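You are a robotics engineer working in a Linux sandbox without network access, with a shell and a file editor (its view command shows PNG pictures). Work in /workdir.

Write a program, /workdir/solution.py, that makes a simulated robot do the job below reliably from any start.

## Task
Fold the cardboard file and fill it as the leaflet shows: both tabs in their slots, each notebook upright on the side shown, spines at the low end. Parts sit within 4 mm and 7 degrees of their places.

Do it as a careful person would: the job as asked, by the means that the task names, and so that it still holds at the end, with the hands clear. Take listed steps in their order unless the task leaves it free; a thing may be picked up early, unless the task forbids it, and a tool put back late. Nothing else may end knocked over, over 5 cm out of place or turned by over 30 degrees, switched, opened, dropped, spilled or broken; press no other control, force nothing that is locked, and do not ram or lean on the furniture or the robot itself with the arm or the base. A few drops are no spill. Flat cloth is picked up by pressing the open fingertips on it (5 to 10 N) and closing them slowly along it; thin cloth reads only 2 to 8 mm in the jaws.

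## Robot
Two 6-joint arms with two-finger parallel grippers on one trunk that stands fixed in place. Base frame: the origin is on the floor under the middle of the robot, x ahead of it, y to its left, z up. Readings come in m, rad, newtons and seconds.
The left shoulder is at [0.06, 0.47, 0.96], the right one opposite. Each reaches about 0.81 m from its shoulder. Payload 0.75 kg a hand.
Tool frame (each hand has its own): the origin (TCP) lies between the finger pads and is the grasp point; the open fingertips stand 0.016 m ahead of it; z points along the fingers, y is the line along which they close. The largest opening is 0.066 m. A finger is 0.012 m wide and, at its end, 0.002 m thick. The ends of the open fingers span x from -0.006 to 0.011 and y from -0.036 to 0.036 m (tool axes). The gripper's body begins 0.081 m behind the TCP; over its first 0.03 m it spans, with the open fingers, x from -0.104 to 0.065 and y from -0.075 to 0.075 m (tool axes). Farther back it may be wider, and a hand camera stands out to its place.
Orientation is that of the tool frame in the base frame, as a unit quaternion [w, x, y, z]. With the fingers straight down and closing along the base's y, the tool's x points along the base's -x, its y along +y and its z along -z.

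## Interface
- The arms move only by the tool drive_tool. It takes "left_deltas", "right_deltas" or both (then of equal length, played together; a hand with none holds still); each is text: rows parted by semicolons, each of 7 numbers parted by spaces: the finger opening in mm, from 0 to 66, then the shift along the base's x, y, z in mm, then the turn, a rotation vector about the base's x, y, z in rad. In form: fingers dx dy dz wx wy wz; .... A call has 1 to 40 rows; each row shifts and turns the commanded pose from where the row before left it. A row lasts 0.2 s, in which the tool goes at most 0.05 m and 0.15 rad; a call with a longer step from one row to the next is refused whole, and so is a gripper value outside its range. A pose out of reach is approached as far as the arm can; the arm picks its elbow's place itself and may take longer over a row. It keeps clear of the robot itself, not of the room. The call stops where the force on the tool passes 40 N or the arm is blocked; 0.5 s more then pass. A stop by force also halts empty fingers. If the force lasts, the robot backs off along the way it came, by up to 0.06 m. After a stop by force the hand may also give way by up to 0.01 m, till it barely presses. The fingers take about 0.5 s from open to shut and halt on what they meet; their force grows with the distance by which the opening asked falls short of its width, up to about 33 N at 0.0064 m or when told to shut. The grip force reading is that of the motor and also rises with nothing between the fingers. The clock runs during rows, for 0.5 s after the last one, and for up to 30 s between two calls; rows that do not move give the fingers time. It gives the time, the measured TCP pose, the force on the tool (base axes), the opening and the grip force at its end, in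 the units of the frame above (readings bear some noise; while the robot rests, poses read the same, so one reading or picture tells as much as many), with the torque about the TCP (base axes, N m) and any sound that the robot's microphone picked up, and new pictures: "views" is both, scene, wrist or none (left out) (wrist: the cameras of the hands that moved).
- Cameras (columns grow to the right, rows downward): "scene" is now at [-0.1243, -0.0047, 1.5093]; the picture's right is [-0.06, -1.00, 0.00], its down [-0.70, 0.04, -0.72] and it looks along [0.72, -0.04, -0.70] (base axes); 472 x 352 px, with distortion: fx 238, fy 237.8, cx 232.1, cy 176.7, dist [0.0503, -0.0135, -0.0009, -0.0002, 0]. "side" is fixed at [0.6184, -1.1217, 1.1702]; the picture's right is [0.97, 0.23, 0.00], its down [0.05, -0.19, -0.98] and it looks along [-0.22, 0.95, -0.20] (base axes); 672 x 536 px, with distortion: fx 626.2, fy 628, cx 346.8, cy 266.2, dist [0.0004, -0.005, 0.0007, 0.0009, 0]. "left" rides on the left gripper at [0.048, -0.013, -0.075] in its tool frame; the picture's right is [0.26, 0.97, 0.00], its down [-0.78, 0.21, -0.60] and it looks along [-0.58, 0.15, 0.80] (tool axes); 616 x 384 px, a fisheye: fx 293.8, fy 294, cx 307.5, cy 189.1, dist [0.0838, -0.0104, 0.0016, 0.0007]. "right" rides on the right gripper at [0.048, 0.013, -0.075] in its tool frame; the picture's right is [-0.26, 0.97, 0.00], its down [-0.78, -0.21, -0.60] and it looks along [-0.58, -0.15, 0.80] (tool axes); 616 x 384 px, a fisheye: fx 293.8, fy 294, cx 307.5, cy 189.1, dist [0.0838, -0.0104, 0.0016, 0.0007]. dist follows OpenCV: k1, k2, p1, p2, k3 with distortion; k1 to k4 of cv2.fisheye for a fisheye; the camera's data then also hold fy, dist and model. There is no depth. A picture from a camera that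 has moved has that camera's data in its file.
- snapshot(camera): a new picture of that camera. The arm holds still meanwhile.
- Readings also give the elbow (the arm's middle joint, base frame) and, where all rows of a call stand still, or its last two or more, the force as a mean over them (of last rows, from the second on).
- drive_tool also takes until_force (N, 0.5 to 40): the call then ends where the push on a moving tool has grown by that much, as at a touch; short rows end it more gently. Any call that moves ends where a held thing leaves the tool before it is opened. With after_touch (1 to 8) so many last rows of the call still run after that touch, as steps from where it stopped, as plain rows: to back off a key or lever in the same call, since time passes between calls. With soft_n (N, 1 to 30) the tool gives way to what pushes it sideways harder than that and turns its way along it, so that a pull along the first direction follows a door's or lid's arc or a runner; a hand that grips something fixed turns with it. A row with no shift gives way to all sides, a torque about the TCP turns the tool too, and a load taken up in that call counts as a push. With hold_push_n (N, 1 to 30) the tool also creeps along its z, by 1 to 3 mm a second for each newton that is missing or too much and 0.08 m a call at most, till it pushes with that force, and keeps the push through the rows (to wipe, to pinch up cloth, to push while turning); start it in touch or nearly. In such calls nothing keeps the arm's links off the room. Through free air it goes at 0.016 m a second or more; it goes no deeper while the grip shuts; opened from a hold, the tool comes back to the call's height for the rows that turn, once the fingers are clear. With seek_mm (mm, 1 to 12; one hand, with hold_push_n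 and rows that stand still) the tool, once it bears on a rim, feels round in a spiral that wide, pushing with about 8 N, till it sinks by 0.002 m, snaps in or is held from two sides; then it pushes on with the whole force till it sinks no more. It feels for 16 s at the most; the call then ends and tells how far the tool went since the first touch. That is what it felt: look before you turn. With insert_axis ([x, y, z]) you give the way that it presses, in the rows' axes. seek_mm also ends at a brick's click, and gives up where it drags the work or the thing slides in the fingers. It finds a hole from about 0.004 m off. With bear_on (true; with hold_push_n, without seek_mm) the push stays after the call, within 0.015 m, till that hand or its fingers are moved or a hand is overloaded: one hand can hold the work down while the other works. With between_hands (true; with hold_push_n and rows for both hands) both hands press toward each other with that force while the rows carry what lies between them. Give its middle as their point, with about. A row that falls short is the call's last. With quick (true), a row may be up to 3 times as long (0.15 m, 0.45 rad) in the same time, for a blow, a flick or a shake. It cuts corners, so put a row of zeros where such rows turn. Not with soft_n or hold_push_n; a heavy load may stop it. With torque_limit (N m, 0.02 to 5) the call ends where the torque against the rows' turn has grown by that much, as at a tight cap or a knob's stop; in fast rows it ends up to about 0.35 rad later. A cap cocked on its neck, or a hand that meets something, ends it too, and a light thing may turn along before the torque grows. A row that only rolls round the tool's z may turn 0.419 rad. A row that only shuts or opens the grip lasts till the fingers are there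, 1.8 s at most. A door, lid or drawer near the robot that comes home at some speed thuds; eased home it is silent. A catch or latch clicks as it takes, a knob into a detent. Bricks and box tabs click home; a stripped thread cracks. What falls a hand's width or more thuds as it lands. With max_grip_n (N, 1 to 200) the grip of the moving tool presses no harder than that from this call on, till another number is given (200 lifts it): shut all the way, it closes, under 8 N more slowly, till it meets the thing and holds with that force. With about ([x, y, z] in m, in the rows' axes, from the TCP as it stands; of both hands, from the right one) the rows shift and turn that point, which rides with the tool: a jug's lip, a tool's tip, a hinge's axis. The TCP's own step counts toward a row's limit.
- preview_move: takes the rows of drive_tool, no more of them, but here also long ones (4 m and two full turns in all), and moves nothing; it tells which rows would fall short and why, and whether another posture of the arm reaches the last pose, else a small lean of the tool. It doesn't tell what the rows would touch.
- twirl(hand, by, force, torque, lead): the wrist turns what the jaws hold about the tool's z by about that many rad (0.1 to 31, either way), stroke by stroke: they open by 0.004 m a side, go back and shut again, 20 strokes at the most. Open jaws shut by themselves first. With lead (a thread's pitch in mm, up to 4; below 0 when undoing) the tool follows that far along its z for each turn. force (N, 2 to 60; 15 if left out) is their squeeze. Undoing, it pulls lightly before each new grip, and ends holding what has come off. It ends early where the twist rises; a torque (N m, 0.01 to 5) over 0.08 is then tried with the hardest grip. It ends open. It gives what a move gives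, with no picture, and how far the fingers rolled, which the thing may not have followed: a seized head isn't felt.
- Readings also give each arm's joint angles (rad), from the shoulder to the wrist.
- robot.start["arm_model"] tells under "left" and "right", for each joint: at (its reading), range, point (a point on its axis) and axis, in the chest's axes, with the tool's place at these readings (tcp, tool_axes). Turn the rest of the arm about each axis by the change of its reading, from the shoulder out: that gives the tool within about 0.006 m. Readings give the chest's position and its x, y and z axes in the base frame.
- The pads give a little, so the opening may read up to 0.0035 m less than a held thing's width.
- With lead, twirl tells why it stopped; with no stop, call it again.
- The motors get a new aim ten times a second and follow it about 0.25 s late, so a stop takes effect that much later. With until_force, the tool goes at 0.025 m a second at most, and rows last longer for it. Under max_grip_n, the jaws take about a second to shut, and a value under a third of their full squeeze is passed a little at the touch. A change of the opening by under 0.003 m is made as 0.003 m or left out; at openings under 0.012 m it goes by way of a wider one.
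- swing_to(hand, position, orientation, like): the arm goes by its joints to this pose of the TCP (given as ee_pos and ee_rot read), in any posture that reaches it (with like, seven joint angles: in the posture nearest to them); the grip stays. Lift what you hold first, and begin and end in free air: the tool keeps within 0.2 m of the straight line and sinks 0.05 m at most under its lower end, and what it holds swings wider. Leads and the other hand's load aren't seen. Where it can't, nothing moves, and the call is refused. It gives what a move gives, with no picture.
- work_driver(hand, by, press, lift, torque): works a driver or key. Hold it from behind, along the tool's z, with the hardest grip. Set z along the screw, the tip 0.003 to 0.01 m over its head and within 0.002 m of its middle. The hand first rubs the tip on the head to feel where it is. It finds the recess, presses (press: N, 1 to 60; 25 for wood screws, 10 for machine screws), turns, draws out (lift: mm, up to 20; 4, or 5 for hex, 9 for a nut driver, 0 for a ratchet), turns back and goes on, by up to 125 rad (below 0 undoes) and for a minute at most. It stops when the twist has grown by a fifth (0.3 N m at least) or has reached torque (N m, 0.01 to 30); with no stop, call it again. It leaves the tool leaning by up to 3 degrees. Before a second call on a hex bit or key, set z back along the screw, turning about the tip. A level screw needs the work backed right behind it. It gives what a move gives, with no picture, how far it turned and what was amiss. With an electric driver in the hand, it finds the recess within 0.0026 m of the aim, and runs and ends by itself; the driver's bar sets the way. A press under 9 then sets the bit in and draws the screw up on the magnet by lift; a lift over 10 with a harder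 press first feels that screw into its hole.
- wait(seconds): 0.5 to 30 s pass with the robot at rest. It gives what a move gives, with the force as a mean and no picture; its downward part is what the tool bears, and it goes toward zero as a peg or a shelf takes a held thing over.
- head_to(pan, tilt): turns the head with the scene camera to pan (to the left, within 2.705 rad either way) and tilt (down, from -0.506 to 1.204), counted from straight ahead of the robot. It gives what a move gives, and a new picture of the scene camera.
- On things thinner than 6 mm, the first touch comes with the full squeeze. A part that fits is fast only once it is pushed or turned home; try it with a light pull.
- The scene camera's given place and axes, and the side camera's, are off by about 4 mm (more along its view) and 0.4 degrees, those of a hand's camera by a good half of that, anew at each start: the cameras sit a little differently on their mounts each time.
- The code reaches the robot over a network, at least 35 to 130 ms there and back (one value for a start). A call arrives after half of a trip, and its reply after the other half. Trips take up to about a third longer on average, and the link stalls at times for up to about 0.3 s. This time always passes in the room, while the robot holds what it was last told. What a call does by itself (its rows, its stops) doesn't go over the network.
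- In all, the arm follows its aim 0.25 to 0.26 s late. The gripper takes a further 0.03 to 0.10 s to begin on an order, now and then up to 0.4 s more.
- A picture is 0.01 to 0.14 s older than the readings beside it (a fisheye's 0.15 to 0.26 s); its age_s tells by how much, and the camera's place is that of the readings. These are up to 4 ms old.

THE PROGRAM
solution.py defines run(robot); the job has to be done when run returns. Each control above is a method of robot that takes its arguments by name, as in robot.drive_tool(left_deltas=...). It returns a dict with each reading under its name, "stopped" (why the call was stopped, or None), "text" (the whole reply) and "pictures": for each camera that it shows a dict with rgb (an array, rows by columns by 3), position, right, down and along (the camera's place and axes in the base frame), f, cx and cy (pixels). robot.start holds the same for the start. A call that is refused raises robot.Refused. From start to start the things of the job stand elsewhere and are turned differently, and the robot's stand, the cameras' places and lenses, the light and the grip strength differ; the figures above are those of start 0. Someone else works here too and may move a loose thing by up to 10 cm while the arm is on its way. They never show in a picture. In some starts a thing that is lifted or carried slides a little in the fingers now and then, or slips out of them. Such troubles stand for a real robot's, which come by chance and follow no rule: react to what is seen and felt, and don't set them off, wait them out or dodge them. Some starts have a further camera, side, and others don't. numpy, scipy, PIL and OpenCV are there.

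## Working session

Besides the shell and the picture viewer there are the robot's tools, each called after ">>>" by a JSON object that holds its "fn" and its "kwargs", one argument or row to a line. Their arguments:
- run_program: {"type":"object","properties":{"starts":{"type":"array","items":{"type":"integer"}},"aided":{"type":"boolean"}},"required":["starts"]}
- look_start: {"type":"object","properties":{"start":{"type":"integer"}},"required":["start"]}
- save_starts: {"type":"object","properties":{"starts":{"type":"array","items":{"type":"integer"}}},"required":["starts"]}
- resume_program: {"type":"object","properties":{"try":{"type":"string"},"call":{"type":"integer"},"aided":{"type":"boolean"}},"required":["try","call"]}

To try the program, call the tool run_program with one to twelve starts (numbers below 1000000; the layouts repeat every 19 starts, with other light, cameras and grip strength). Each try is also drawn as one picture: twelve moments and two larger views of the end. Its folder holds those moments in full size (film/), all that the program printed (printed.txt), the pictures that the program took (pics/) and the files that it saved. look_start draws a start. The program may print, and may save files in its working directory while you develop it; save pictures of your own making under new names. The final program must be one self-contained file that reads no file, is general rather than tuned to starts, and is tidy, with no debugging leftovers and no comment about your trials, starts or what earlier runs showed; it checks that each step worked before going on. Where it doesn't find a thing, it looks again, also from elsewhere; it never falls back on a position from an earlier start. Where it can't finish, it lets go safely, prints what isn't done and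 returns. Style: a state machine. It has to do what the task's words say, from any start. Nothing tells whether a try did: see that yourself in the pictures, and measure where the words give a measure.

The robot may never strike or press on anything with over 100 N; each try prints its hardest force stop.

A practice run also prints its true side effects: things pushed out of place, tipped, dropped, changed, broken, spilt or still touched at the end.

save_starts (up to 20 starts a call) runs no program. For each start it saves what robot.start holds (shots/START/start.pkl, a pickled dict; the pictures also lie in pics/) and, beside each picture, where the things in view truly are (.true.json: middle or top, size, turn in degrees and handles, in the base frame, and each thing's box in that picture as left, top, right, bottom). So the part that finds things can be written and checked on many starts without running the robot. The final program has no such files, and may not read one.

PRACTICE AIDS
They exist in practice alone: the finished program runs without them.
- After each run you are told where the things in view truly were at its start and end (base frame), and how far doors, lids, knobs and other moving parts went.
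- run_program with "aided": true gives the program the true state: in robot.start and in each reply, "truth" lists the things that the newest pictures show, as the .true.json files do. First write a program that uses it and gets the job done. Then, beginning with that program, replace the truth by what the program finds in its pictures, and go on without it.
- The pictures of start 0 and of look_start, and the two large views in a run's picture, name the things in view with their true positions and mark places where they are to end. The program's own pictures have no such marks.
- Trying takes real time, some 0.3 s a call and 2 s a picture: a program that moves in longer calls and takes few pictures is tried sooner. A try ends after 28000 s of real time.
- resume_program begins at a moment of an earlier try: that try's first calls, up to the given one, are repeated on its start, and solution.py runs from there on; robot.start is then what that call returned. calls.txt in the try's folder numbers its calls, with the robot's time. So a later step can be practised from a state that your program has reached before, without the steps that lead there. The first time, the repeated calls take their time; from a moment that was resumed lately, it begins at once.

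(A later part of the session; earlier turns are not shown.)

```bash
cd /workdir; cat solution.py; cat dev/bot.py dev/blank.py dev/plan.py
```

```text
import sys; sys.path.insert(0,'/workdir/dev')
from plan import *
def run(robot):
    b=Bot(robot,OFF5); L,R=b.L,b.R
    b.load('028','open'); F,a=show(b,'begin'); X=FLIP if (F[:3,0]@L.aim()[:3,1])<0 else np.eye(4)
    def jaws(xo,xi,z): return tool(F,((xo+xi)/2,0,z),(0,0,-1),(1,0,0))
    for xo,xi,z in ((-104,-66,17),(-103,-60,9),(-101,-62,6),(-100,-70,6),(-99,-78,6),(-99,-85,6)):
        L.move(jaws(xo,xi,z)@X,op=xi-xo,v=0.004); show(b,'pinch %d'%xi); b.pr(local(F,L.pose()))
    L.grip(0); F,a=show(b,'shut'); b.mark('shut'); b.snap('left')
    L.grip(20); show(b,'open'); L.grip(50); show(b,'open'); b.mark('open')
import sys; sys.path.insert(0,'/workdir/dev')
from lib import *
def interp(A,B,t):
    return T(rv(logR(B[:3,:3]@A[:3,:3].T)*t)@A[:3,:3],A[:3,3]+t*(B[:3,3]-A[:3,3]))
def camT(p): return T(np.array([p['right'],p['down'],p['along']]).T,p['position'])
SAG=np.array([0,2.9,2.0,10,8,0])*1e-3
COMP=np.array([2.3,2.9,2.0,10,8,0])*1e-3
F0=np.array([3,8,9.5,5,6.5,4.5])*1e-3; F1=np.array([0,1.2,0,0,0,0])*1e-3
OFF5={'left':np.radians([-1.35,0.2,-0.95,3.3,1.65,-0.25]),'right':np.radians([0.2,0.3,0,-1.2,0.1,-0.5])}
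class Arm:
    def __init__(s,b,h):
        s.b=b; s.h=h; s.off=np.zeros(6); s.dir=np.zeros(6); s.bias=np.zeros(6); s.load=np.zeros(3); s.cmd=pose(b.last,h); s.goal=s.q(); s.open=b.last[h+'_opening']*1000
    def q(s):
        q=q6(s.b.last[s.h+'_joint angles']); J=jac(s.h,q)[:3]; e=np.array(s.b.last[s.h+'_ee_pos'])-fk(s.h,q)[:3,3]
        return q+np.linalg.solve(J.T@J+np.eye(6)*0.02,J.T@e)
    def pose(s): return fk(s.h,s.q()+s.off)
    def aim(s): return fk(s.h,s.goal+s.off)
    def force(s): return np.array(s.b.last[s.h+'_ft_force'])
    def ff(s,q,d):
        t=torque(s.h,q); tl=jac(s.h,q)[:3].T@s.load; return q-SAG*t+COMP*tl+d*(F0+F1*abs(t+tl))+s.bias
    def path(s,goals,v=0.02,w=0.1):
        A=s.aim(); out=[]
        for B in goals:
            n=max(1,int(np.ceil(max(np.linalg.norm(B[:3,3]-A[:3,3])/v,np.linalg.norm(logR(B[:3,:3]@A[:3,:3].T))/w))))
            out+=[interp(A,B,(i+1)/n) for i in range(n)]; A=B
        return out
    def rows(s,path,op):
        rows=[]; op=np.broadcast_to(s.open if op is None else op,len(path))
        for M,o in zip(path,op):
            q=near(s.h,M,s.goal+s.off)
            if q is None: raise RuntimeError('no ik %s %s'%(s.h,M[:3,3]))
            q=q-s.off; s.dir=np.clip(s.dir+(q-s.goal)/0.0015,-1,1); s.goal=q
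            C=fk(s.h,s.ff(q,s.dir)); d=C[:3,3]-s.cmd[:3,3]; a=logR(C[:3,:3]@s.cmd[:3,:3].T)
            k=min(1,0.049/max(np.linalg.norm(d),1e-9),0.148/max(np.linalg.norm(a),1e-9)); d*=k; a*=k
            s.cmd=T(rv(a)@s.cmd[:3,:3],s.cmd[:3,3]+d); rows.append([o,*d*1000,*a]); s.open=o
        return rows
    def swing(s,M,q=None):
        if q is None:
            qs=sorted(ik(s.h,M),key=lambda q:abs(q[3])+0.3*abs(q[5])); q=qs[0]
        q=q-s.off; s.dir=np.clip((q-s.q())/0.01,-1,1); s.goal=q; qc=s.ff(q,s.dir); s.cmd=fk(s.h,qc)
        s.b.last=s.b.r.swing_to(hand=s.h,position=s.cmd[:3,3].tolist(),orientation=R2q(s.cmd[:3,:3]),like=q7(qc))
    def move(s,*goals,op=None,v=0.02,w=0.1,**kw):
        return s.b.play({s.h:s.rows(s.path(goals,v,w),op)},**kw)
    def fix(s,n=2,tol=0.0012):
        for i in range(n):
            M=s.aim(); 
            if np.linalg.norm(s.pose()[:3,3]-M[:3,3])<tol: break
            q=s.q(); e=s.goal-q; same=e*s.dir>0
            s.bias+=np.where(same,e,0.5*e*0); s.dir=np.where(same|(abs(e)<0.0015),s.dir,np.sign(e)); s.bias-=np.where(~same&(abs(e)>=0.0015),0,0)
            s.move(M)
    def press(s,f,n=4):
        f=np.array(f,float); rows=[]; M=s.aim(); f0=s.load.copy(); tl=jac(s.h,s.goal)[:3].T@(f-f0); d0=s.dir.copy()
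        d1=np.where(abs(COMP*tl)>0.001,np.sign(tl),d0)
        for i in range(n):
            s.load=f0+(f-f0)*(i+1)/n; s.dir=d0+(d1-d0)*(i+1)/n; rows+=s.rows([M],None)
        return s.b.play({s.h:rows})
    def grip(s,op,**kw): s.open=op; return s.b.play({s.h:[[op,0,0,0,0,0,0]]},**kw)
    def err(s): return diff(s.pose(),s.aim())
class Bot:
    def __init__(s,robot,off=None):
        s.r=robot; s.last=robot.start; s.shots=[]; s.arm={h:Arm(s,h) for h in SH}; s.L=s.arm['left']; s.R=s.arm['right']; s.out=open('out.txt','w',buffering=1); s.n=0
        if off:
            for h in SH: s.arm[h].off=off[h]
    def mark(s,name,**extra):
        s.wait(0.5); n=s.r._n
        pickle.dump(({h:{k:v for k,v in vars(a).items() if k!='b'} for h,a in s.arm.items()},extra),open(name+'.mark','wb')); s.pr('MARK',name,n,s.last['time_s'])
    def load(s,run,name):
        import glob
        st,extra=pickle.load(open(glob.glob('/workdir/runs/%s*/%s.mark'%(run,name))[0],'rb'))
        for h in st: vars(s.arm[h]).update(st[h])
        return extra
    def pr(s,*a): print(*a,file=s.out)
    def play(s,rows,**kw):
        n=max(len(r) for r in rows.values())
        rows={h:r+[[r[-1][0],0,0,0,0,0,0]]*(n-len(r)) for h,r in rows.items()}
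        for i in range(0,n,40):
            txt={h+'_deltas':'; '.join('%.1f %.3f %.3f %.3f %.6f %.6f %.6f'%tuple(r) for r in rr[i:i+40]) for h,rr in rows.items()}
            s.last=s.r.drive_tool(**txt,**kw); s.n+=1
            extra=[l for l in s.last['text'].split('\n') if not l.startswith(('time_s','left_','right_','chest','head','stops so')) and 'joints allow' not in l]
            if extra: s.pr('  TEXT',extra)
            if s.last['stopped']:
                for h in rows:
                    a=s.arm[h]; a.cmd=pose(s.last,h); a.goal=a.q()
                break
        return s.last
    def wait(s,t=0.5): s.last=s.r.wait(seconds=t)
    def snap(s,cam):
        r=s.r.snapshot(camera=cam); s.shots.append((cam,{**s.last,**r})); s.truth={t['name'].replace('cardboard file','').strip():t for t in r.get('truth',[])}; return r['pictures'][cam]
    def angles(s,tag='',cam='side'):
        s.snap(cam); t=s.truth; ab=lambda n:''.join(w[0] for w in n.split())
        s.pr(tag,{ab(n):round(x['now']) for n,x in t.items() if 'now' in x and abs(x['now'])>0.6},(t['']['centre'],t['']['yaw'],t['']['tilt']) if '' in t else None)
    def save(s): pickle.dump((None,s.shots,s.r.start),open('log.pkl','wb'))
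def tool(F,p,z,y,tip=(0,0,0.016)):
    R=F[:3,:3]@frame_zy(z,y); return T(R,F[:3,:3]@(np.array(p)/1000)+F[:3,3]-R@np.array(tip))
def dirv(az,pitch): az,pitch=np.radians([az,pitch]); return np.array([np.cos(az)*np.cos(pitch),np.sin(az)*np.cos(pitch),-np.sin(pitch)])
def local(F,M,tip=(0,0,0.016)): return (inv(F)@M@np.r_[tip,1])[:3]*1000
def touch(b,A,P,z,F,tip=(0,0,0.016),step=2.5,verbose=False):
    A.move(P(z),v=0.008); z0=local(F,A.pose(),tip)[2]-z; prev=z0
    while z>-15:
        z-=step; A.move(P(z),v=0.005); m=local(F,A.pose(),tip)[2]
        if m-z-z0>2.0: break
    b.pr('touch',A.h,'cmd',z,'meas',local(F,A.pose(),tip),'contact cmd',m-z0,A.force()); return m-z0

def trueF(b):
    from fit0 import file_true
    F=file_true({('cardboard file '+k).strip():v for k,v in b.truth.items()}); F[2,3]=0.74; return F
def hinge(p,axis,a): return T(p=np.array(p)/1000)@T(rv(np.radians(a)*np.array(axis,float)))@T(p=-np.array(p)/1000)
def pt(M,p): return (M@np.r_[np.array(p)/1000,1])[:3]*1000
def track(h,path,q0):
    qs=[q0]
    for M in path:
        q=near(h,M,qs[-1])
        if q is None or abs(q-qs[-1]).max()>0.6: return None
        qs.append(q)
    return np.array(qs)
def dense(goals,v=0.02,w=0.1):
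    out=[goals[0]]; A=goals[0]
    for B in goals[1:]:
        n=max(1,int(np.ceil(max(np.linalg.norm(B[:3,3]-A[:3,3])/v,np.linalg.norm(logR(B[:3,:3]@A[:3,:3].T))/w))))
        out+=[interp(A,B,(i+1)/n) for i in range(n)]; A=B
    return out
FLIP=T(Rz(np.pi))
def options(h,goals,flips=(0,1)):
    out=[]
    for f in flips:
        path=dense([M@FLIP if f else M for M in goals])
        for q0 in ik(h,path[0]):
            qs=track(h,path,q0)
            if qs is not None: out.append((round(float(min((qs-LO).min(),(HI-qs).min(),abs(qs[:,4]).min(),qs[:,2].min()-0.3)),2),f,q0))
    return sorted(out,key=lambda o:-o[0])
from bot import *
# name: parent, hinge point, axis, outline (flat, mm)
def strip(x0,x1,w0,w1): return [(x0,-w0),(x1,-w1),(x1,w1),(x0,w0)]
PAN={'base':(None,None,None,strip(-97.3,97.2,31.5,31.5))}
for n,s in (('f',-1),('s',1)):
    m=lambda o:[(x,s*y) for x,y in o]
    PAN[n+'s']=('base',(0,s*31.5),(s,0,0),m([(-94,31.5),(-94,89.3),(58.5,152.7),(94,152.7),(94,31.5)]))
    PAN[n+'ste']=(n+'s',(94,0),(0,-1,0),m([(94,35),(94,149.5),(121.5,138.7),(121.5,39),(117.5,35)]))
    PAN[n+'sle']=(n+'s',(-94,0),(0,1,0),m([(-94,35),(-94,87.5),(-121.4,75.5),(-121.4,39),(-117.5,35)]))
for n,s,x in (('t',1,(97.2,218.1,225,343.8)),('l',-1,(-97.3,-155.4,-162.2,-218.3))):
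    PAN[n+'ow']=('base',(x[0],0),(0,-s,0),strip(x[0],x[1],33,33))
    PAN[n+'wt']=(n+'ow',(x[1],0),(0,-s,0),strip(x[1],x[2],28.7,28.7))
    PAN[n+'iw']=(n+'wt',(x[2],0),(0,-s,0),strip(x[2],x[3],28.8,25.6))
def frame(name,ang):
    par,p,ax,_=PAN[name]
    if par is None: return np.eye(4)
    return frame(par,ang)@hinge((*p,1.5),ax,ang.get(name,0))
ab=lambda n:''.join(w[0] for w in n.split())
def state(b,cam='side'):
    """true base frame and hinge angles from the aid"""
    b.snap(cam); ang=dict(getattr(b,'ang',{})); t=b.truth
    ang.update({ab(n):x['now'] for n,x in t.items() if 'now' in x}); b.ang=ang
    A=[];B=[];U=[];V=[]
    for n,x in t.items():
        k=ab(n) or 'base'
        if k not in PAN or 'leaflet' in n: continue
        if k=='base': A.append([0,0,1.5]); B.append(x['centre'])
        else:
            par,p,ax,o=PAN[k]; M=frame(k,ang); U.append(M[:3,:3]@ax); V.append(x['axis'])
            if k in PIV: A.append(pt(M,PIV[k])); B.append(x['pivot'])
    A=np.array(A)/1000; B=np.array(B); a0,b0=A.mean(0),B.mean(0)
    R=Ro.align_vectors(np.vstack([B-b0,0.1*np.array(V)]),np.vstack([A-a0,0.1*np.array(U)]))[0].as_matrix()
    return T(R,b0-R@a0),ang
PIV={k:(*v[1],1.5) for k,v in PAN.items() if v[0]}
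PIV.update(fste=(94,-92.8,1.5),sste=(94,92.8,1.5),fsle=(-94,-61.2,1.5),ssle=(-94,61.2,1.5))
def G(p,z,y=(0,0,1),tip=0.016): return tool(np.eye(4),p,z,y,(0,0,tip))
def show(b,tag):
    F,ang=state(b); b.pr(tag,{k:round(v) for k,v in ang.items() if abs(v)>0.7},(F[:3,3]*1000).round(0),Ro.from_matrix(F[:3,:3]).as_euler('ZYX',degrees=True).round(0),'op %.1f'%(b.last['left_opening']*1000),b.L.force()); return F,ang
def start(b,A,goals,flips=(0,1),up=0.0):
    """pick the wrist posture for a path, swing to its first pose; gives the flip"""
    o=options(A.h,goals,flips); b.pr('opts',[(x[0],x[1]) for x in o]); X=FLIP if o[0][1] else np.eye(4)
    A.swing(goals[0]@X,o[0][2]); return X
def back(M,d): return M@T(p=(0,0,-d/1000))
def up(M,d): return T(p=(0,0,d/1000))@M
def place(x,y,yaw): return T(Rz(np.radians(yaw)),(x,y,0.74))
def under(M,q,op,z=4.0):
    """same orientation, with the lower fingertip at world point q, z mm over the table"""
    n=M[:3,1]*np.sign(M[2,1]); tip=np.array([q[0],q[1],0.74+z/1000]); return T(M[:3,:3],tip+n*op/2000-M[:3,2]*0.016)
def ear(b,name,F,a,W,q,gam,t0=40,t1=135,W2=None):
    L=b.L; e=1 if name[2]=='t' else -1; s=1 if name[0]=='s' else -1
    g=G((e*q[0],s*q[1],1.5),(-e*np.cos(np.radians(gam)),-s*np.sin(np.radians(gam)),0))
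    P=lambda F,t:F@frame(name,{**a,name:t})@g
    U=under(P(F,t0),pt(F@frame(name,a),(e*(q[0]+4),s*(q[1]+2),0))/1000,26); h=unit(U[:3,2]*[1,1,0])
    U0=T(p=-0.03*h)@U
    X=start(b,L,[up(U0,70),U0,U,P(F,t0),P(W,t0),P(W,90),P(W,t1)]); g=g@X; U=U@X; U0=U0@X
    L.move(U0,op=26); L.move(U,v=0.008); show(b,'under')
    L.move(*[interp(U,P(F,t0),k) for k in (.25,.5,.75,1,1,1)],op=[20,14,8,0,0,0],v=1); show(b,'grip')
    L.move(P(W,t0))
    for t in (70,100,120,t1):
        L.move(P(W,t-10),P(W,t)); show(b,'fold %d'%t)
    b.wait(2); L.move(P(W,110),P(W,85),*([P(W2,85)] if W2 is not None else [])); L.grip(24); L.move(back(L.aim(),70)); return show(b,'free')
from blank import *
def vik(h,M):
    """joints (2 branches, ..., 6), elbow, wrist, reach margin"""
    R=M[...,:3,:3]; wr=M[...,:3,3]-L6*R[...,2]; w=wr-SH[h]; d2=(w*w).sum(-1)
    b=np.arccos(np.clip((d2-L2*L2-L3*L3)/(2*L2*L3),-1,1)); a1=np.arctan2(w[...,1],w[...,0]); el=np.arctan2(np.hypot(w[...,0],w[...,1]),w[...,2])
    e=el-np.arctan2(L3*np.sin(b),L2+L3*np.cos(b)); a2=e-A2; a3=b+A2; c1,s1,c,s=np.cos(a1),np.sin(a1),np.cos(a2+a3),np.sin(a2+a3)
    B=np.stack([np.stack([c1*c,s1*c,-s],-1),np.stack([-s1,c1,0*s],-1),np.stack([c1*s,s1*s,c],-1)],-2); W=B@R
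    q=np.stack([np.stack([a1,a2,a3,np.arctan2(k*W[...,1,2],k*W[...,0,2]),k*np.arccos(np.clip(W[...,2,2],-1,1)),np.arctan2(k*W[...,2,1],-k*W[...,2,0])],-1) for k in (1,-1)])*SG[h]
    return q,SH[h]+L2*np.stack([c1*np.sin(e),s1*np.sin(e),np.cos(e)],-1),wr,b
BALL=np.array([(0,-.055,-.095,.026),(0,.055,-.095,.026),(0,0,-.095,.026),(-.08,0,-.1,.03),(.048,0,-.078,.022),(0,0,-.14,.04),(0,0,-.2,.045),(0,0,-.045,.028)])
def boxd(P,B,half):
    Q=abs((P-B[:3,3])@B[:3,:3])-half
    return np.linalg.norm(np.maximum(Q,0),axis=-1)+np.minimum(Q.max(-1),0)
PLAT=(T(p=(-0.1,0,0.7)),np.array([.275,.62,.13]))
def score(h,M,obs):
    """M (...,n,4,4) -> margin (2,...) in rad; 20 mm of room counts 0.3"""
    q,el,wr,b=vik(h,M)
    m=np.minimum(np.minimum(q-LO,HI-q).min(-1),np.minimum(abs(q[...,4]),b-0.25)).min(-1)
    m=np.where(abs(np.diff(q,axis=-2)).max((-1,-2))>1.0,-1,m)
    P=np.einsum('...ij,kj->...ki',M[...,:3,:3],BALL[:,:3])+M[...,None,:3,3]
    P=np.concatenate([P,np.stack([wr+(el-wr)*t for t in (.25,.5)],-2)],-2); r=np.r_[BALL[:,3],.04,.04]
    d=np.min([boxd(P,*o) for o in obs+[PLAT]]+[np.hypot(*(P[...,:2]-SH[h][:2]).T).T-0.09+np.maximum(P[...,2]-1.0,0)],0)-r
    return np.minimum(m,15*d.min((-1,-2))),(P[...,2]-0.74-r)[...,:7].min((-1,-2)),q
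def outline(a): return np.array([pt(frame(k,a),(*p,1.5)) for k,v in PAN.items() for p in v[3]])/1000
def room(W,a,obs):
    P=np.einsum('...ij,kj->...ki',W[...,:3,:3],outline(a))+W[...,None,:3,3]
    return np.min([boxd(P,*o) for o in obs+[PLAT]],0).min(-1)
OBS5=[(T(Rz(np.radians(-100))@Rx(np.radians(-28)),(0.715,0.017,0.873)),np.array([.21,.01,.15])),(T(Rz(np.radians(-5)),(0.374,-0.331,0.85)),np.array([.085,.085,.11])),(T(p=(0.8,0.4,0.76)),np.array([.1,.12,.02]))]
GRID=np.array([place(x,y,t) for x in np.arange(.26,.56,.025) for y in np.arange(0,.5,.025) for t in range(-140,-19,10)])
def best_place(goals,a,obs=OBS5,h='left',F=None):
    path=np.array(dense(goals,0.04,0.2)); Ws=GRID[room(GRID,a,obs)>0.025]
    s=np.array([score(h,Ws[:,None]@(path@X),obs)[0] for X in (np.eye(4),FLIP)]).max((0,1)); c=np.minimum(s,0.45)
    if F is not None: c=c-0.5*np.linalg.norm(Ws[:,:3,3]-F[:3,3],axis=1)-0.1*np.linalg.norm(Ws[:,:3,0]-F[:3,0],axis=1)
    k=c.argmax(); return Ws[k],s[k],(s>0.25).sum()
def begin(b,A,goals,obs=OBS5):
    path=np.array(dense(goals,0.04,0.2)); r=[score(A.h,path@X,obs) for X in (np.eye(4),FLIP)]; s=np.array([x[0] for x in r])
    f,k=np.unravel_index(s.argmax(),s.shape); b.pr('margin %.2f table %.0f'%(s.max(),r[f][1]*1000),f,k); X=FLIP if f else np.eye(4)
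    A.swing(goals[0]@X,r[f][2][k,0]); return X
def xyt(W): return np.round([W[0,3],W[1,3],np.degrees(np.arctan2(W[1,0],W[0,0]))],2)
def grasp_path(name,a,q,gam,t0,t1,edge=None):
    """face grip: q flat tip point, gam flat azimuth of the tool"""
    g=G((*q,1.5),(np.cos(np.radians(gam)),np.sin(np.radians(gam)),0)); P=lambda t:frame(name,{**a,name:t})@g
    return [up(back(P(t0),40),60),back(P(t0),40)]+[P(t) for t in np.linspace(t0,t1,5)]
if __name__=='__main__':
    a=dict(fs=17,ss=17)
    for n,q,gs,t1 in (('ssle',(-101,60),(-35,-20,0),130),('fsle',(-101,-60),(35,20,0),130),('sste',(101,110),(-145,-160,180),130),('fste',(101,-110),(145,160,180),130),('ss',(20,90),(-90,-70),100),('fs',(20,-90),(90,70),100)):
        for g in gs:
            t=time.time(); W,s,k=best_place(grasp_path(n,a,q,g,42,t1),a,F=place(.38,.24,-90)); print(n,g,xyt(W),round(s,2),k,round(time.time()-t,1))
def marg(h,goals,obs=OBS5):
    path=np.array(dense(goals,0.04,0.2)); return max(score(h,path@X,obs)[0].max() for X in (np.eye(4),FLIP))
def foldop(b,name,F,a,q,gam,t0,t1,W=None,W2=None,rel=None,op=26,lift=True,hold=2):
    """q: flat tip point, gam: flat azimuth of the tool"""
    L=b.L; W=F if W is None else W; W2=W if W2 is None else W2; rel=0.62*t1 if rel is None else rel
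    d=np.array([np.cos(np.radians(gam)),np.sin(np.radians(gam)),0]); g=G((*q,1.5),d)
    P=lambda F,t:F@frame(name,{**a,name:t})@g
    if lift:
        c=pt(F@frame(name,a),(*(np.array(q)-4*d[:2]),0))/1000; U=under(P(F,t0),c,op,max(4,c[2]*1000-750)); U0=T(p=-0.03*unit(U[:3,2]*[1,1,0]))@U; pre=[up(U0,70),U0,U]
    else: U=P(F,t0); pre=[back(U,60),back(U,30),U]
    X=begin(b,L,pre+[P(F,t0)]+[P(W,t) for t in np.linspace(t0,t1,5)]+[P(W,rel),P(W2,rel),back(P(W2,rel),60)]); g=g@X; U=U@X
    L.move(pre[1]@X,op=op); L.move(U,v=0.008)
    L.move(*[interp(U,P(F,t0),k) for k in (.25,.5,.75,1,1,1)],op=np.array([.77,.55,.3,0,0,0])*op,v=1); show(b,'grip')
    L.move(P(W,t0)); L.move(*[P(W,t) for t in np.linspace(t0,t1,10)]); show(b,'fold %d'%t1)
    b.wait(hold); L.move(*[P(W,t) for t in np.linspace(t1,rel,5)],P(W2,rel)); L.grip(24); L.move(back(L.aim(),60),up(back(L.aim(),60),40)); return show(b,'free '+name)

def flatten(b,F,X0,half=28):
    L=b.L; P=lambda z:tool(F,(X0,0,z),(0,0,-1),(1,0,0)); X=begin(b,L,[P(80),P(0)])
    L.move(P(50)@X,op=2*half); L.move(P(3)@X,v=0.006); L.press((0,0,-10)); show(b,'pressed'); b.wait(2); L.press((0,0,0)); L.move(P(80)@X); return show(b,'flat')
```

```bash
cd /workdir; cat dev/lib.py dev/geo.py dev/fit0.py dev/show.py dev/o; ls runs; cat shots/5/pics/000_scene.true.json | head -80
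```

```text
import numpy as np, pickle, time
from scipy.spatial.transform import Rotation as Ro
def q2R(q): return Ro.from_quat([q[1],q[2],q[3],q[0]]).as_matrix()
def R2q(R):
    q=Ro.from_matrix(R).as_quat(); return [float(q[3]),float(q[0]),float(q[1]),float(q[2])]
def rv(v): return Ro.from_rotvec(v).as_matrix()
def logR(R): return Ro.from_matrix(R).as_rotvec()
def Rx(a): return rv([a,0,0])
def Ry(a): return rv([0,a,0])
def Rz(a): return rv([0,0,a])
def T(R=np.eye(3),p=(0,0,0)):
    M=np.eye(4); M[:3,:3]=R; M[:3,3]=p; return M
def inv(M): return T(M[:3,:3].T,-M[:3,:3].T@M[:3,3])
DOWN=np.diag([-1.,1,-1])
def unit(v): v=np.asarray(v,float); return v/np.linalg.norm(v)
def frame_zy(z,y):
    z=unit(z); y=unit(np.asarray(y,float)-z*np.dot(y,z)); return np.array([np.cross(y,z),y,z]).T
SH={'left':np.array([0.06,0.47,0.96]),'right':np.array([0.06,-0.47,0.96])}
SG={'left':np.array([-1,1,1,-1,1,-1.]),'right':np.ones(6)}
LO=np.array([-3.05,-1.815,0.035,-3.05,-1.83,-3.05]); HI=np.array([3.05,1.22,3.106,3.05,2.199,3.05])
L2=np.hypot(0.3,0.06); A2=np.arctan2(0.06,0.3); L3=0.3; L6=0.1997
def q6(q7): return np.array([q7[i] for i in (0,1,3,4,5,6)])
def q7(q): return [float(q[0]),float(q[1]),0.0]+[float(x) for x in q[2:]]
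def chain(h,q):
    q=q*SG[h]; R1=Rz(q[0]); R2=R1@Ry(q[1]); e=SH[h]+R2@[0.06,0,0.3]; R3=R2@Ry(q[2]); w=e+R3@[0,0,L3]
    R4=R3@Rz(q[3]); R5=R4@Ry(q[4]); R6=R5@Rz(q[5]); p=w+R6@[0,0,L6]
    ax=np.array([[0,0,1.],R1[:,1],R1[:,1],R3[:,2],R4[:,1],R5[:,2]])*SG[h][:,None]
    pts=np.array([SH[h],SH[h],e,w,w,w])
    return T(R6,p),ax,pts
def fk(h,q): return chain(h,q)[0]
def jac(h,q):
    M,ax,pts=chain(h,q); return np.vstack([np.cross(ax,M[:3,3]-pts).T,ax.T])
def ik(h,M):
    w=M[:3,3]-L6*M[:3,2]-SH[h]; d=np.linalg.norm(w)
    c=(d*d-L2*L2-L3*L3)/(2*L2*L3)
    if abs(c)>1: return []
    b=np.arccos(c); a1=np.arctan2(w[1],w[0]); el=np.arctan2(np.hypot(w[0],w[1]),w[2])
    a2=el-np.arctan2(L3*np.sin(b),L2+L3*np.cos(b))-A2; a3=b+A2
    Rw=(Rz(a1)@Ry(a2+a3)).T@M[:3,:3]; out=[]
    for s in (1,-1):
        a5=s*np.arccos(np.clip(Rw[2,2],-1,1)); a4=np.arctan2(s*Rw[1,2],s*Rw[0,2]); a6=np.arctan2(s*Rw[2,1],-s*Rw[2,0])
        q=np.array([a1,a2,a3,a4,a5,a6])*SG[h]
        if np.all(q>LO) and np.all(q<HI): out.append(q)
    return out
def pose(r,h): return T(q2R(r[h+'_ee_rot']),r[h+'_ee_pos'])
def diff(A,B):
    return np.r_[(A[:3,3]-B[:3,3])*1000,np.degrees(logR(A[:3,:3]@B[:3,:3].T))]
np.set_printoptions(precision=2,suppress=True,linewidth=200)
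if __name__=='__main__':
    for s in range(4):
        d=pickle.load(open(f'/workdir/shots/{s}/start.pkl','rb'))
        for h in SH:
            m=d['arm_model'][h]; q=q6(m['at']); M=fk(h,q)
            print(h,diff(M,pose(d,h)),diff(M,T(np.array(m['tool_axes']).T,np.array(m['tcp'])+[0,0,.96])),[x-q for x in ik(h,M)][0])
            p=d['pictures'][h]; C=T(np.array([p['right'],p['down'],p['along']]).T,p['position'])
            print(np.round(inv(pose(d,h))@C,4)[:3].tolist(),p['f'],p['fy'],p['cx'],p['cy'],p['dist'].tolist())
def torque(h,q,com=(-0.015,0,-0.13),mh=0.9):
    M,ax,pts=chain(h,q); g=np.array([0,0,-9.81]); t=np.zeros(6)
    for k,p,m in [(2,.6*pts[2]+.4*pts[1],0.8),(3,.5*pts[3]+.5*pts[2],0.75),(6,M[:3,3]+M[:3,:3]@com,mh)]:
        t[:k]+=(ax[:k]*np.cross(p-pts[:k],g*m)).sum(1)
    return t
def near(h,M,q):
    s=ik(h,M)
    return min(s,key=lambda x:abs(x-q).sum()) if s else None
import pickle,json,glob
import numpy as np, cv2
from collections import defaultdict
from PIL import Image
def truth(s):
    th={}
    for f in glob.glob(f'/workdir/shots/{s}/pics/*.true.json'):
        for t in json.load(open(f))['things']: th[t['name']]=t
    return th
def project(pic,P):
    P=np.asarray(P,float); sh=P.shape[:-1]; P=P.reshape(-1,3)
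    R=np.array([pic['right'],pic['down'],pic['along']]); Q=(P-np.array(pic['position']))@R.T
    d=pic['dist']
    if pic['model']=='fisheye':
        r=np.hypot(Q[:,0],Q[:,1]); th=np.arctan2(r,Q[:,2]); t2=th*th
        td=th*(1+t2*(d[0]+t2*(d[1]+t2*(d[2]+t2*d[3])))); s=td/np.maximum(r,1e-9)
        x,y=Q[:,0]*s,Q[:,1]*s
    else:
        a,b=Q[:,0]/Q[:,2],Q[:,1]/Q[:,2]; r2=a*a+b*b; k=1+r2*(d[0]+r2*(d[1]+r2*d[4]))
        x=a*k+2*d[2]*a*b+d[3]*(r2+2*a*a); y=b*k+d[2]*(r2+2*b*b)+2*d[3]*a*b
    return np.stack([pic['f']*x+pic['cx'],pic['fy']*y+pic['cy']],-1).reshape(*sh,2)
if __name__=='__main__':
    acc=defaultdict(list)
    for s in range(19):
        th=truth(s); f=th['cardboard file']
        y=np.radians(f['yaw']); 
        if 'cardboard file tall inner wall' in th and 'cardboard file low inner wall' in th:
            a=np.array(th['cardboard file tall inner wall']['handles'][0])-np.array(th['cardboard file low inner wall']['handles'][0]); y=np.arctan2(a[1],a[0])
        R=np.array([[np.cos(y),np.sin(y),0],[-np.sin(y),np.cos(y),0],[0,0,1]])
        for n,t in th.items():
            if n.startswith('cardboard file '):
                for k in ['centre','pivot']: acc[n,k].append(R@(np.array(t[k])-f['centre']))
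                acc[n,'axis'].append(R@np.array(t['axis'])/1000)
                if 'handles' in t: acc[n,'h'].append(R@(np.array(t['handles'][0])-f['centre']))
    for k in sorted(acc): print(k,np.round(np.mean(acc[k],0)*1000,1),np.round(np.std(acc[k],0)*1000,1))
import sys; sys.path.insert(0,'/workdir/dev')
from bot import *
from geo import project
import cv2
from scipy.ndimage import map_coordinates, gaussian_filter
from scipy.optimize import least_squares
HALF=np.array([(-218.8,13),(-218.8,26),(-162,26),(-155.4,28.5),(-155.4,33),(-121,33),(-120.5,72),(-94,85),(60,151),(94,151),(120.5,138),(121,33),(218.1,33),(218.1,28.5),(225,26),(343.6,26),(343.6,13)])
def samples(half,step=4):
    P=[];N=[];I=[]
    for s in (1,-1):
        for i,(a,b) in enumerate(zip(half[:-1],half[1:])):
            L=np.linalg.norm(b-a)
            if L<9: continue
            n=np.array([-(b-a)[1],(b-a)[0]])/L
            for t in np.arange(3,L-2.9,step): P.append((a+(b-a)*t/L)*[1,s]); N.append(n*[1,s]); I.append(i)
    P=np.array(P)/1000; N=np.array(N)
    return np.c_[P,np.full(len(P),0.0015)],np.c_[N,np.zeros(len(N))],np.array(I)
def camT(p): return T(np.array([p['right'],p['down'],p['along']]).T,p['position'])
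def proj(p,C,P):
    q=dict(p); q['position']=C[:3,3]; q['right'],q['down'],q['along']=C[:3,:3].T; return project(q,P)
def se(x): return T(rv(x[3:]),x[:3])
def feat(rgb):
    L=np.log(rgb.astype(np.float32)+8); return L.mean(2)+1.5*(L[...,0]-L[...,2]), rgb.max(2).astype(np.float32)
def fit(p,C,half=HALF):
    F,V=feat(p['rgb']); F=gaussian_filter(F,0.7); P,N,I=samples(half)
    dark=cv2.dilate((gaussian_filter(V,1)<85).astype(np.uint8),np.ones((7,7)))
    F2=gaussian_filter(F,1.5)
    def get(A,uv,o=1): return map_coordinates(A,[uv[...,1],uv[...,0]],order=o,cval=np.nan if o else 1)
    best=[]
    for a in np.radians(np.arange(-6,7,1.5)):
      for dx in np.arange(-.04,.041,.005):
        dy=np.arange(-.04,.041,.005); sh=np.c_[dy*0+dx,dy,dy*0][:,None]
        Pa=P[::3]@Rz(a).T+sh; Na=N[::3]@Rz(a).T
        ui,uo=proj(p,C,Pa-.005*Na),proj(p,C,Pa+.005*Na)
        d=np.clip(np.nan_to_num(get(F2,ui)-get(F2,uo)),-.3,.3)*(get(dark,ui,0)==0)*(get(dark,uo,0)==0)
        k=d.sum(1).argmax(); best.append((d.sum(1)[k],a,dx,dy[k]))
    _,a,dx,dy=max(best); C=inv(T(Rz(a),[dx,dy,0]))@C
    for rng in (12,8,5,3,3):
        uv=proj(p,C,P); n=proj(p,C,P+N*1e-4)-uv; t=proj(p,C,P+np.cross([0,0,1],N)*1e-4)-uv
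        nn=np.c_[-t[:,1],t[:,0]]; nn*=np.sign((nn*n).sum(1))[:,None]/np.linalg.norm(nn,axis=1)[:,None]
        s=np.arange(-rng,rng+.01,.25); U=uv[:,None]+s[None,:,None]*nn[:,None]
        g=get(F,U-nn[:,None]*.75)-get(F,U+nn[:,None]*.75); g[get(dark,U,0)>0]=np.nan
        ok=~np.isnan(g).any(1); g=np.nan_to_num(g); k=g.argmax(1); ok&=(g.max(1)>0.06)&(k>0)&(k<len(s)-1)
        m=U[np.arange(len(P)),k]
        r=least_squares(lambda x:((proj(p,C@se(x),P[ok])-m[ok])*nn[ok]).sum(1),np.zeros(6),loss='cauchy',f_scale=max(.5,rng/6),x_scale=[.001]*3+[.003]*3)
        C=C@se(r.x)
    return C,ok,r.fun,m,nn
def file_true(th):
    loc={'':(0,0),' first side':(11.5,-81.6),' second side':(11.5,81.6),' tall inner wall':(284.3,0),' low inner wall':(-190.5,0),' tall outer wall':(157.8,0),' low outer wall':(-126.6,0),' tall wall top':(221.8,0),' low wall top':(-159,0),
     ' first side tall ear':(107.3,-89.9),' second side tall ear':(107.3,89.9),' first side low ear':(-107.3,-58.5),' second side low ear':(-107.3,58.5)}
    A=np.array([complex(*v)/1000 for k,v in loc.items() if 'cardboard file'+k in th]); B=np.array([complex(*th['cardboard file'+k]['centre'][:2]) for k in loc if 'cardboard file'+k in th])
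    r=np.sum((B-B.mean())*np.conj(A-A.mean())); r/=abs(r); t=B.mean()-r*A.mean()
    return T(Rz(np.angle(r)),[t.real,t.imag,0.7413])
if __name__=='__main__':
    log,shots,st=pickle.load(open(sys.argv[1]+'/log.pkl','rb'))
    F=file_true({t['name']:t for t in st['truth']}); out=[]; res=[]; print(shots[1][1].keys(), shots[1][1]['text'])
    for cam,r in shots:
        if cam not in SH: continue
        p=r['pictures'][cam]; M=camT(p)@inv(camT(st['pictures'][cam]))@pose(st,cam); r[cam+'_ee_pos']=M[:3,3]; r[cam+'_ee_rot']=R2q(M[:3,:3]); r[cam+'_joint angles']=q7([q for q in ik(cam,M) if q[4]>0][0]); C0=inv(F)@camT(p); C,ok,e,m,nn=fit(p,C0)
        Mt=F@C@inv(camT(p))@pose(r,cam); D=diff(Mt,pose(r,cam)); R=pose(r,cam)[:3,:3]
        print(cam,ok.sum(),np.median(abs(e)).round(2),D,R.T@D[:3],R.T@D[3:],q6(r[cam+'_joint angles']))
        out.append((cam,r,C,ok,m,nn))
    pickle.dump((F,out),open(sys.argv[1]+'/fits.pkl','wb'))
import sys,glob,cv2,numpy as np,os
# show.py run cam[,cam] cols scale [x0 y0 x1 y1] [sel a:b]
run=sorted(glob.glob('/workdir/runs/*'))[-1] if sys.argv[1]=='.' else sorted(glob.glob('/workdir/runs/'+sys.argv[1]+'*'))[0]
fs=sorted(f for c in sys.argv[2].split(',') for f in glob.glob(run+'/pics/*_'+c+'.png')); cols=int(sys.argv[3]); sc=float(sys.argv[4]); rest=sys.argv[5:]
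fs=[f for f in fs if not os.path.basename(f).startswith('000_')]
if rest and (':' in rest[-1] or ',' in rest[-1]):
    s=rest.pop()
    fs=eval('fs[%s]'%s) if ':' in s else [fs[int(i)] for i in s.split(',') if i]
ims=[]
for f in fs:
    im=cv2.imread(f)
    if 'left' in f or 'right' in f: im=im[::-1,::-1]
    elif rest: x0,y0,x1,y1=map(int,rest); im=im[y0:y1,x0:x1]
    im=cv2.resize(im,None,fx=sc,fy=sc,interpolation=cv2.INTER_CUBIC if sc>1 else cv2.INTER_AREA)
    cv2.putText(im,os.path.basename(f)[:-4],(3,14),0,0.5,(0,255,255),1); ims.append(im)
H=max(i.shape[0] for i in ims); W=max(i.shape[1] for i in ims)
ims=[cv2.copyMakeBorder(i,0,H-i.shape[0],0,W-i.shape[1],0) for i in ims]
while len(ims)%cols: ims.append(ims[0]*0)
cv2.imwrite('/workdir/dev/a.png',np.vstack([np.hstack(ims[i:i+cols]) for i in range(0,len(ims),cols)]))
#!/bin/bash
d=$(ls -d /workdir/runs/* | tail -1); echo $d; cat $d/out.txt; tail -5 $d/printed.txt
002_start3
003_start5
004_start13
004_start17
004_start5
005_start5
006_start5
007_start5
008_start5
009_start5
010_start5
011_start5
012_start5
013_start5
014_start5
015_start5
016_start5
017_start5
018_start5
019_start5
020_start5
021_start5
022_start5
023_start5
024_start5
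025_start5
026_start5
027_start5
028_start5
{"time_s": 0.0, "things": [{"name": "cardboard file", "centre": [0.419, 0.108, 0.741], "size": [0.194, 0.063, 0.003], "yaw": -96.0, "tilt": 0, "foot_top_z": [0.74, 0.743], "box": [136, 174, 185, 196]}, {"name": "orange notebook", "centre": [0.377, -0.295, 0.842], "size": [0.15, 0.022, 0.185], "yaw": -5.0, "tilt": 0, "foot_top_z": [0.75, 0.935], "box": [249, 121, 270, 181]}, {"name": "green notebook", "centre": [0.371, -0.367, 0.855], "size": [0.155, 0.024, 0.21], "yaw": -5.0, "tilt": 0, "foot_top_z": [0.75, 0.96], "box": [266, 112, 291, 177]}, {"name": "cardboard file first side", "centre": [0.337, 0.104, 0.741], "moves": "turns", "axis": [0.1, 0.99, 0.0], "pivot": [0.388, 0.111, 0.741], "now": -0.0, "shut_open": [90.0, 0.0], "box": [136, 186, 188, 215]}, {"name": "cardboard file first side tall ear", "centre": [0.319, 0.01, 0.741], "handles": [[0.319, 0.004, 0.741]], "moves": "turns", "axis": [-0.99, 0.1, 0.0], "pivot": [0.317, 0.024, 0.741], "now": 0.0, "shut_open": [90.0, 0.0], "box": [185, 185, 194, 212]}, {"name": "cardboard file tall outer wall", "centre": [0.403, -0.049, 0.741], "moves": "turns", "axis": [-0.99, 0.1, 0.0], "pivot": [0.409, 0.011, 0.741], "now": 0.0, "shut_open": [90.0, 0.0], "box": [184, 169, 215, 186]}, {"name": "notebook rack", "centre": [0.374, -0.331, 0.775], "size": [0.124, 0.164, 0.07], "yaw": -95.0, "tilt": 0, "foot_top_z": [0.74, 0.81], "box": [245, 150, 284, 184]}, {"name": "cardboard file second side", "centre": [0.499, 0.088, 0.741], "moves": "turns", "axis": [-0.1, -0.99, 0.0], "pivot": [0.451, 0.105, 0.741], "now": -0.0, "shut_open": [90.0, 0.0], "box": [137, 153, 183, 182]}, {"name": "cardboard file first side low ear", "centre": [0.372, 0.22, 0.741], "handles": [[0.374, 0.226, 0.741]], "moves":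 "turns", "axis": [0.99, -0.1, 0.0], "pivot": [0.368, 0.207, 0.741], "now": 0.0, "shut_open": [90.0, 0.0], "box": [129, 196, 136, 208]}, {"name": "cardboard file second side tall ear", "centre": [0.498, -0.008, 0.741], "handles": [[0.496, -0.014, 0.741]], "moves": "turns", "axis": [-0.99, 0.1, 0.0], "pivot": [0.502, 0.005, 0.741], "now": 0.0, "shut_open": [90.0, 0.0], "box": [181, 153, 190, 174]}, {"name": "cardboard file tall wall top", "centre": [0.397, -0.113, 0.741], "moves": "turns", "axis": [-0.99, 0.1, 0.0], "pivot": [0.397, -0.109, 0.741], "now": -0.0, "shut_open": [90.0, 0.0]}, {"name": "cardboard file low outer wall", "centre": [0.432, 0.234, 0.741], "moves": "turns", "axis": [0.99, -0.1, 0.0], "pivot": [0.429, 0.205, 0.741], "now": 0.0, "shut_open": [90.0, 0.0], "box": [120, 182, 136, 198]}, {"name": "cardboard file tall inner wall", "centre": [0.391, -0.175, 0.741], "handles": [[0.385, -0.228, 0.741]], "moves": "turns", "axis": [-0.99, 0.1, 0.0], "pivot": [0.397, -0.116, 0.741], "now": -0.0, "shut_open": [90.0, 0.0], "box": [213, 165, 243, 180]}, {"name": "cardboard file second side low ear", "centre": [0.488, 0.209, 0.741], "handles": [[0.487, 0.215, 0.741]], "moves": "turns", "axis": [0.99, -0.1, 0.0], "pivot": [0.49, 0.195, 0.741], "now": 0.0, "shut_open": [90.0, 0.0], "box": [130, 171, 137, 182]}, {"name": "cardboard file low wall top", "centre": [0.435, 0.266, 0.741], "moves": "turns", "axis": [0.99, -0.1, 0.0], "pivot": [0.435, 0.262, 0.741], "now": -0.0, "shut_open": [90.0, 0.0], "box": [119, 185, 121, 198]}, {"name": "cardboard file low inner wall", "centre": [0.438, 0.297, 0.741], "handles": [[0.44, 0.318, 0.741]], "moves": "turns", "axis": [0.99, -0.1, 0.0], "pivot": [0.435, 0.269, 0.741], "now": -0.0, "shut_open": [90.0, 0.0], "box": [103, 185, 120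, 200]}]}
```

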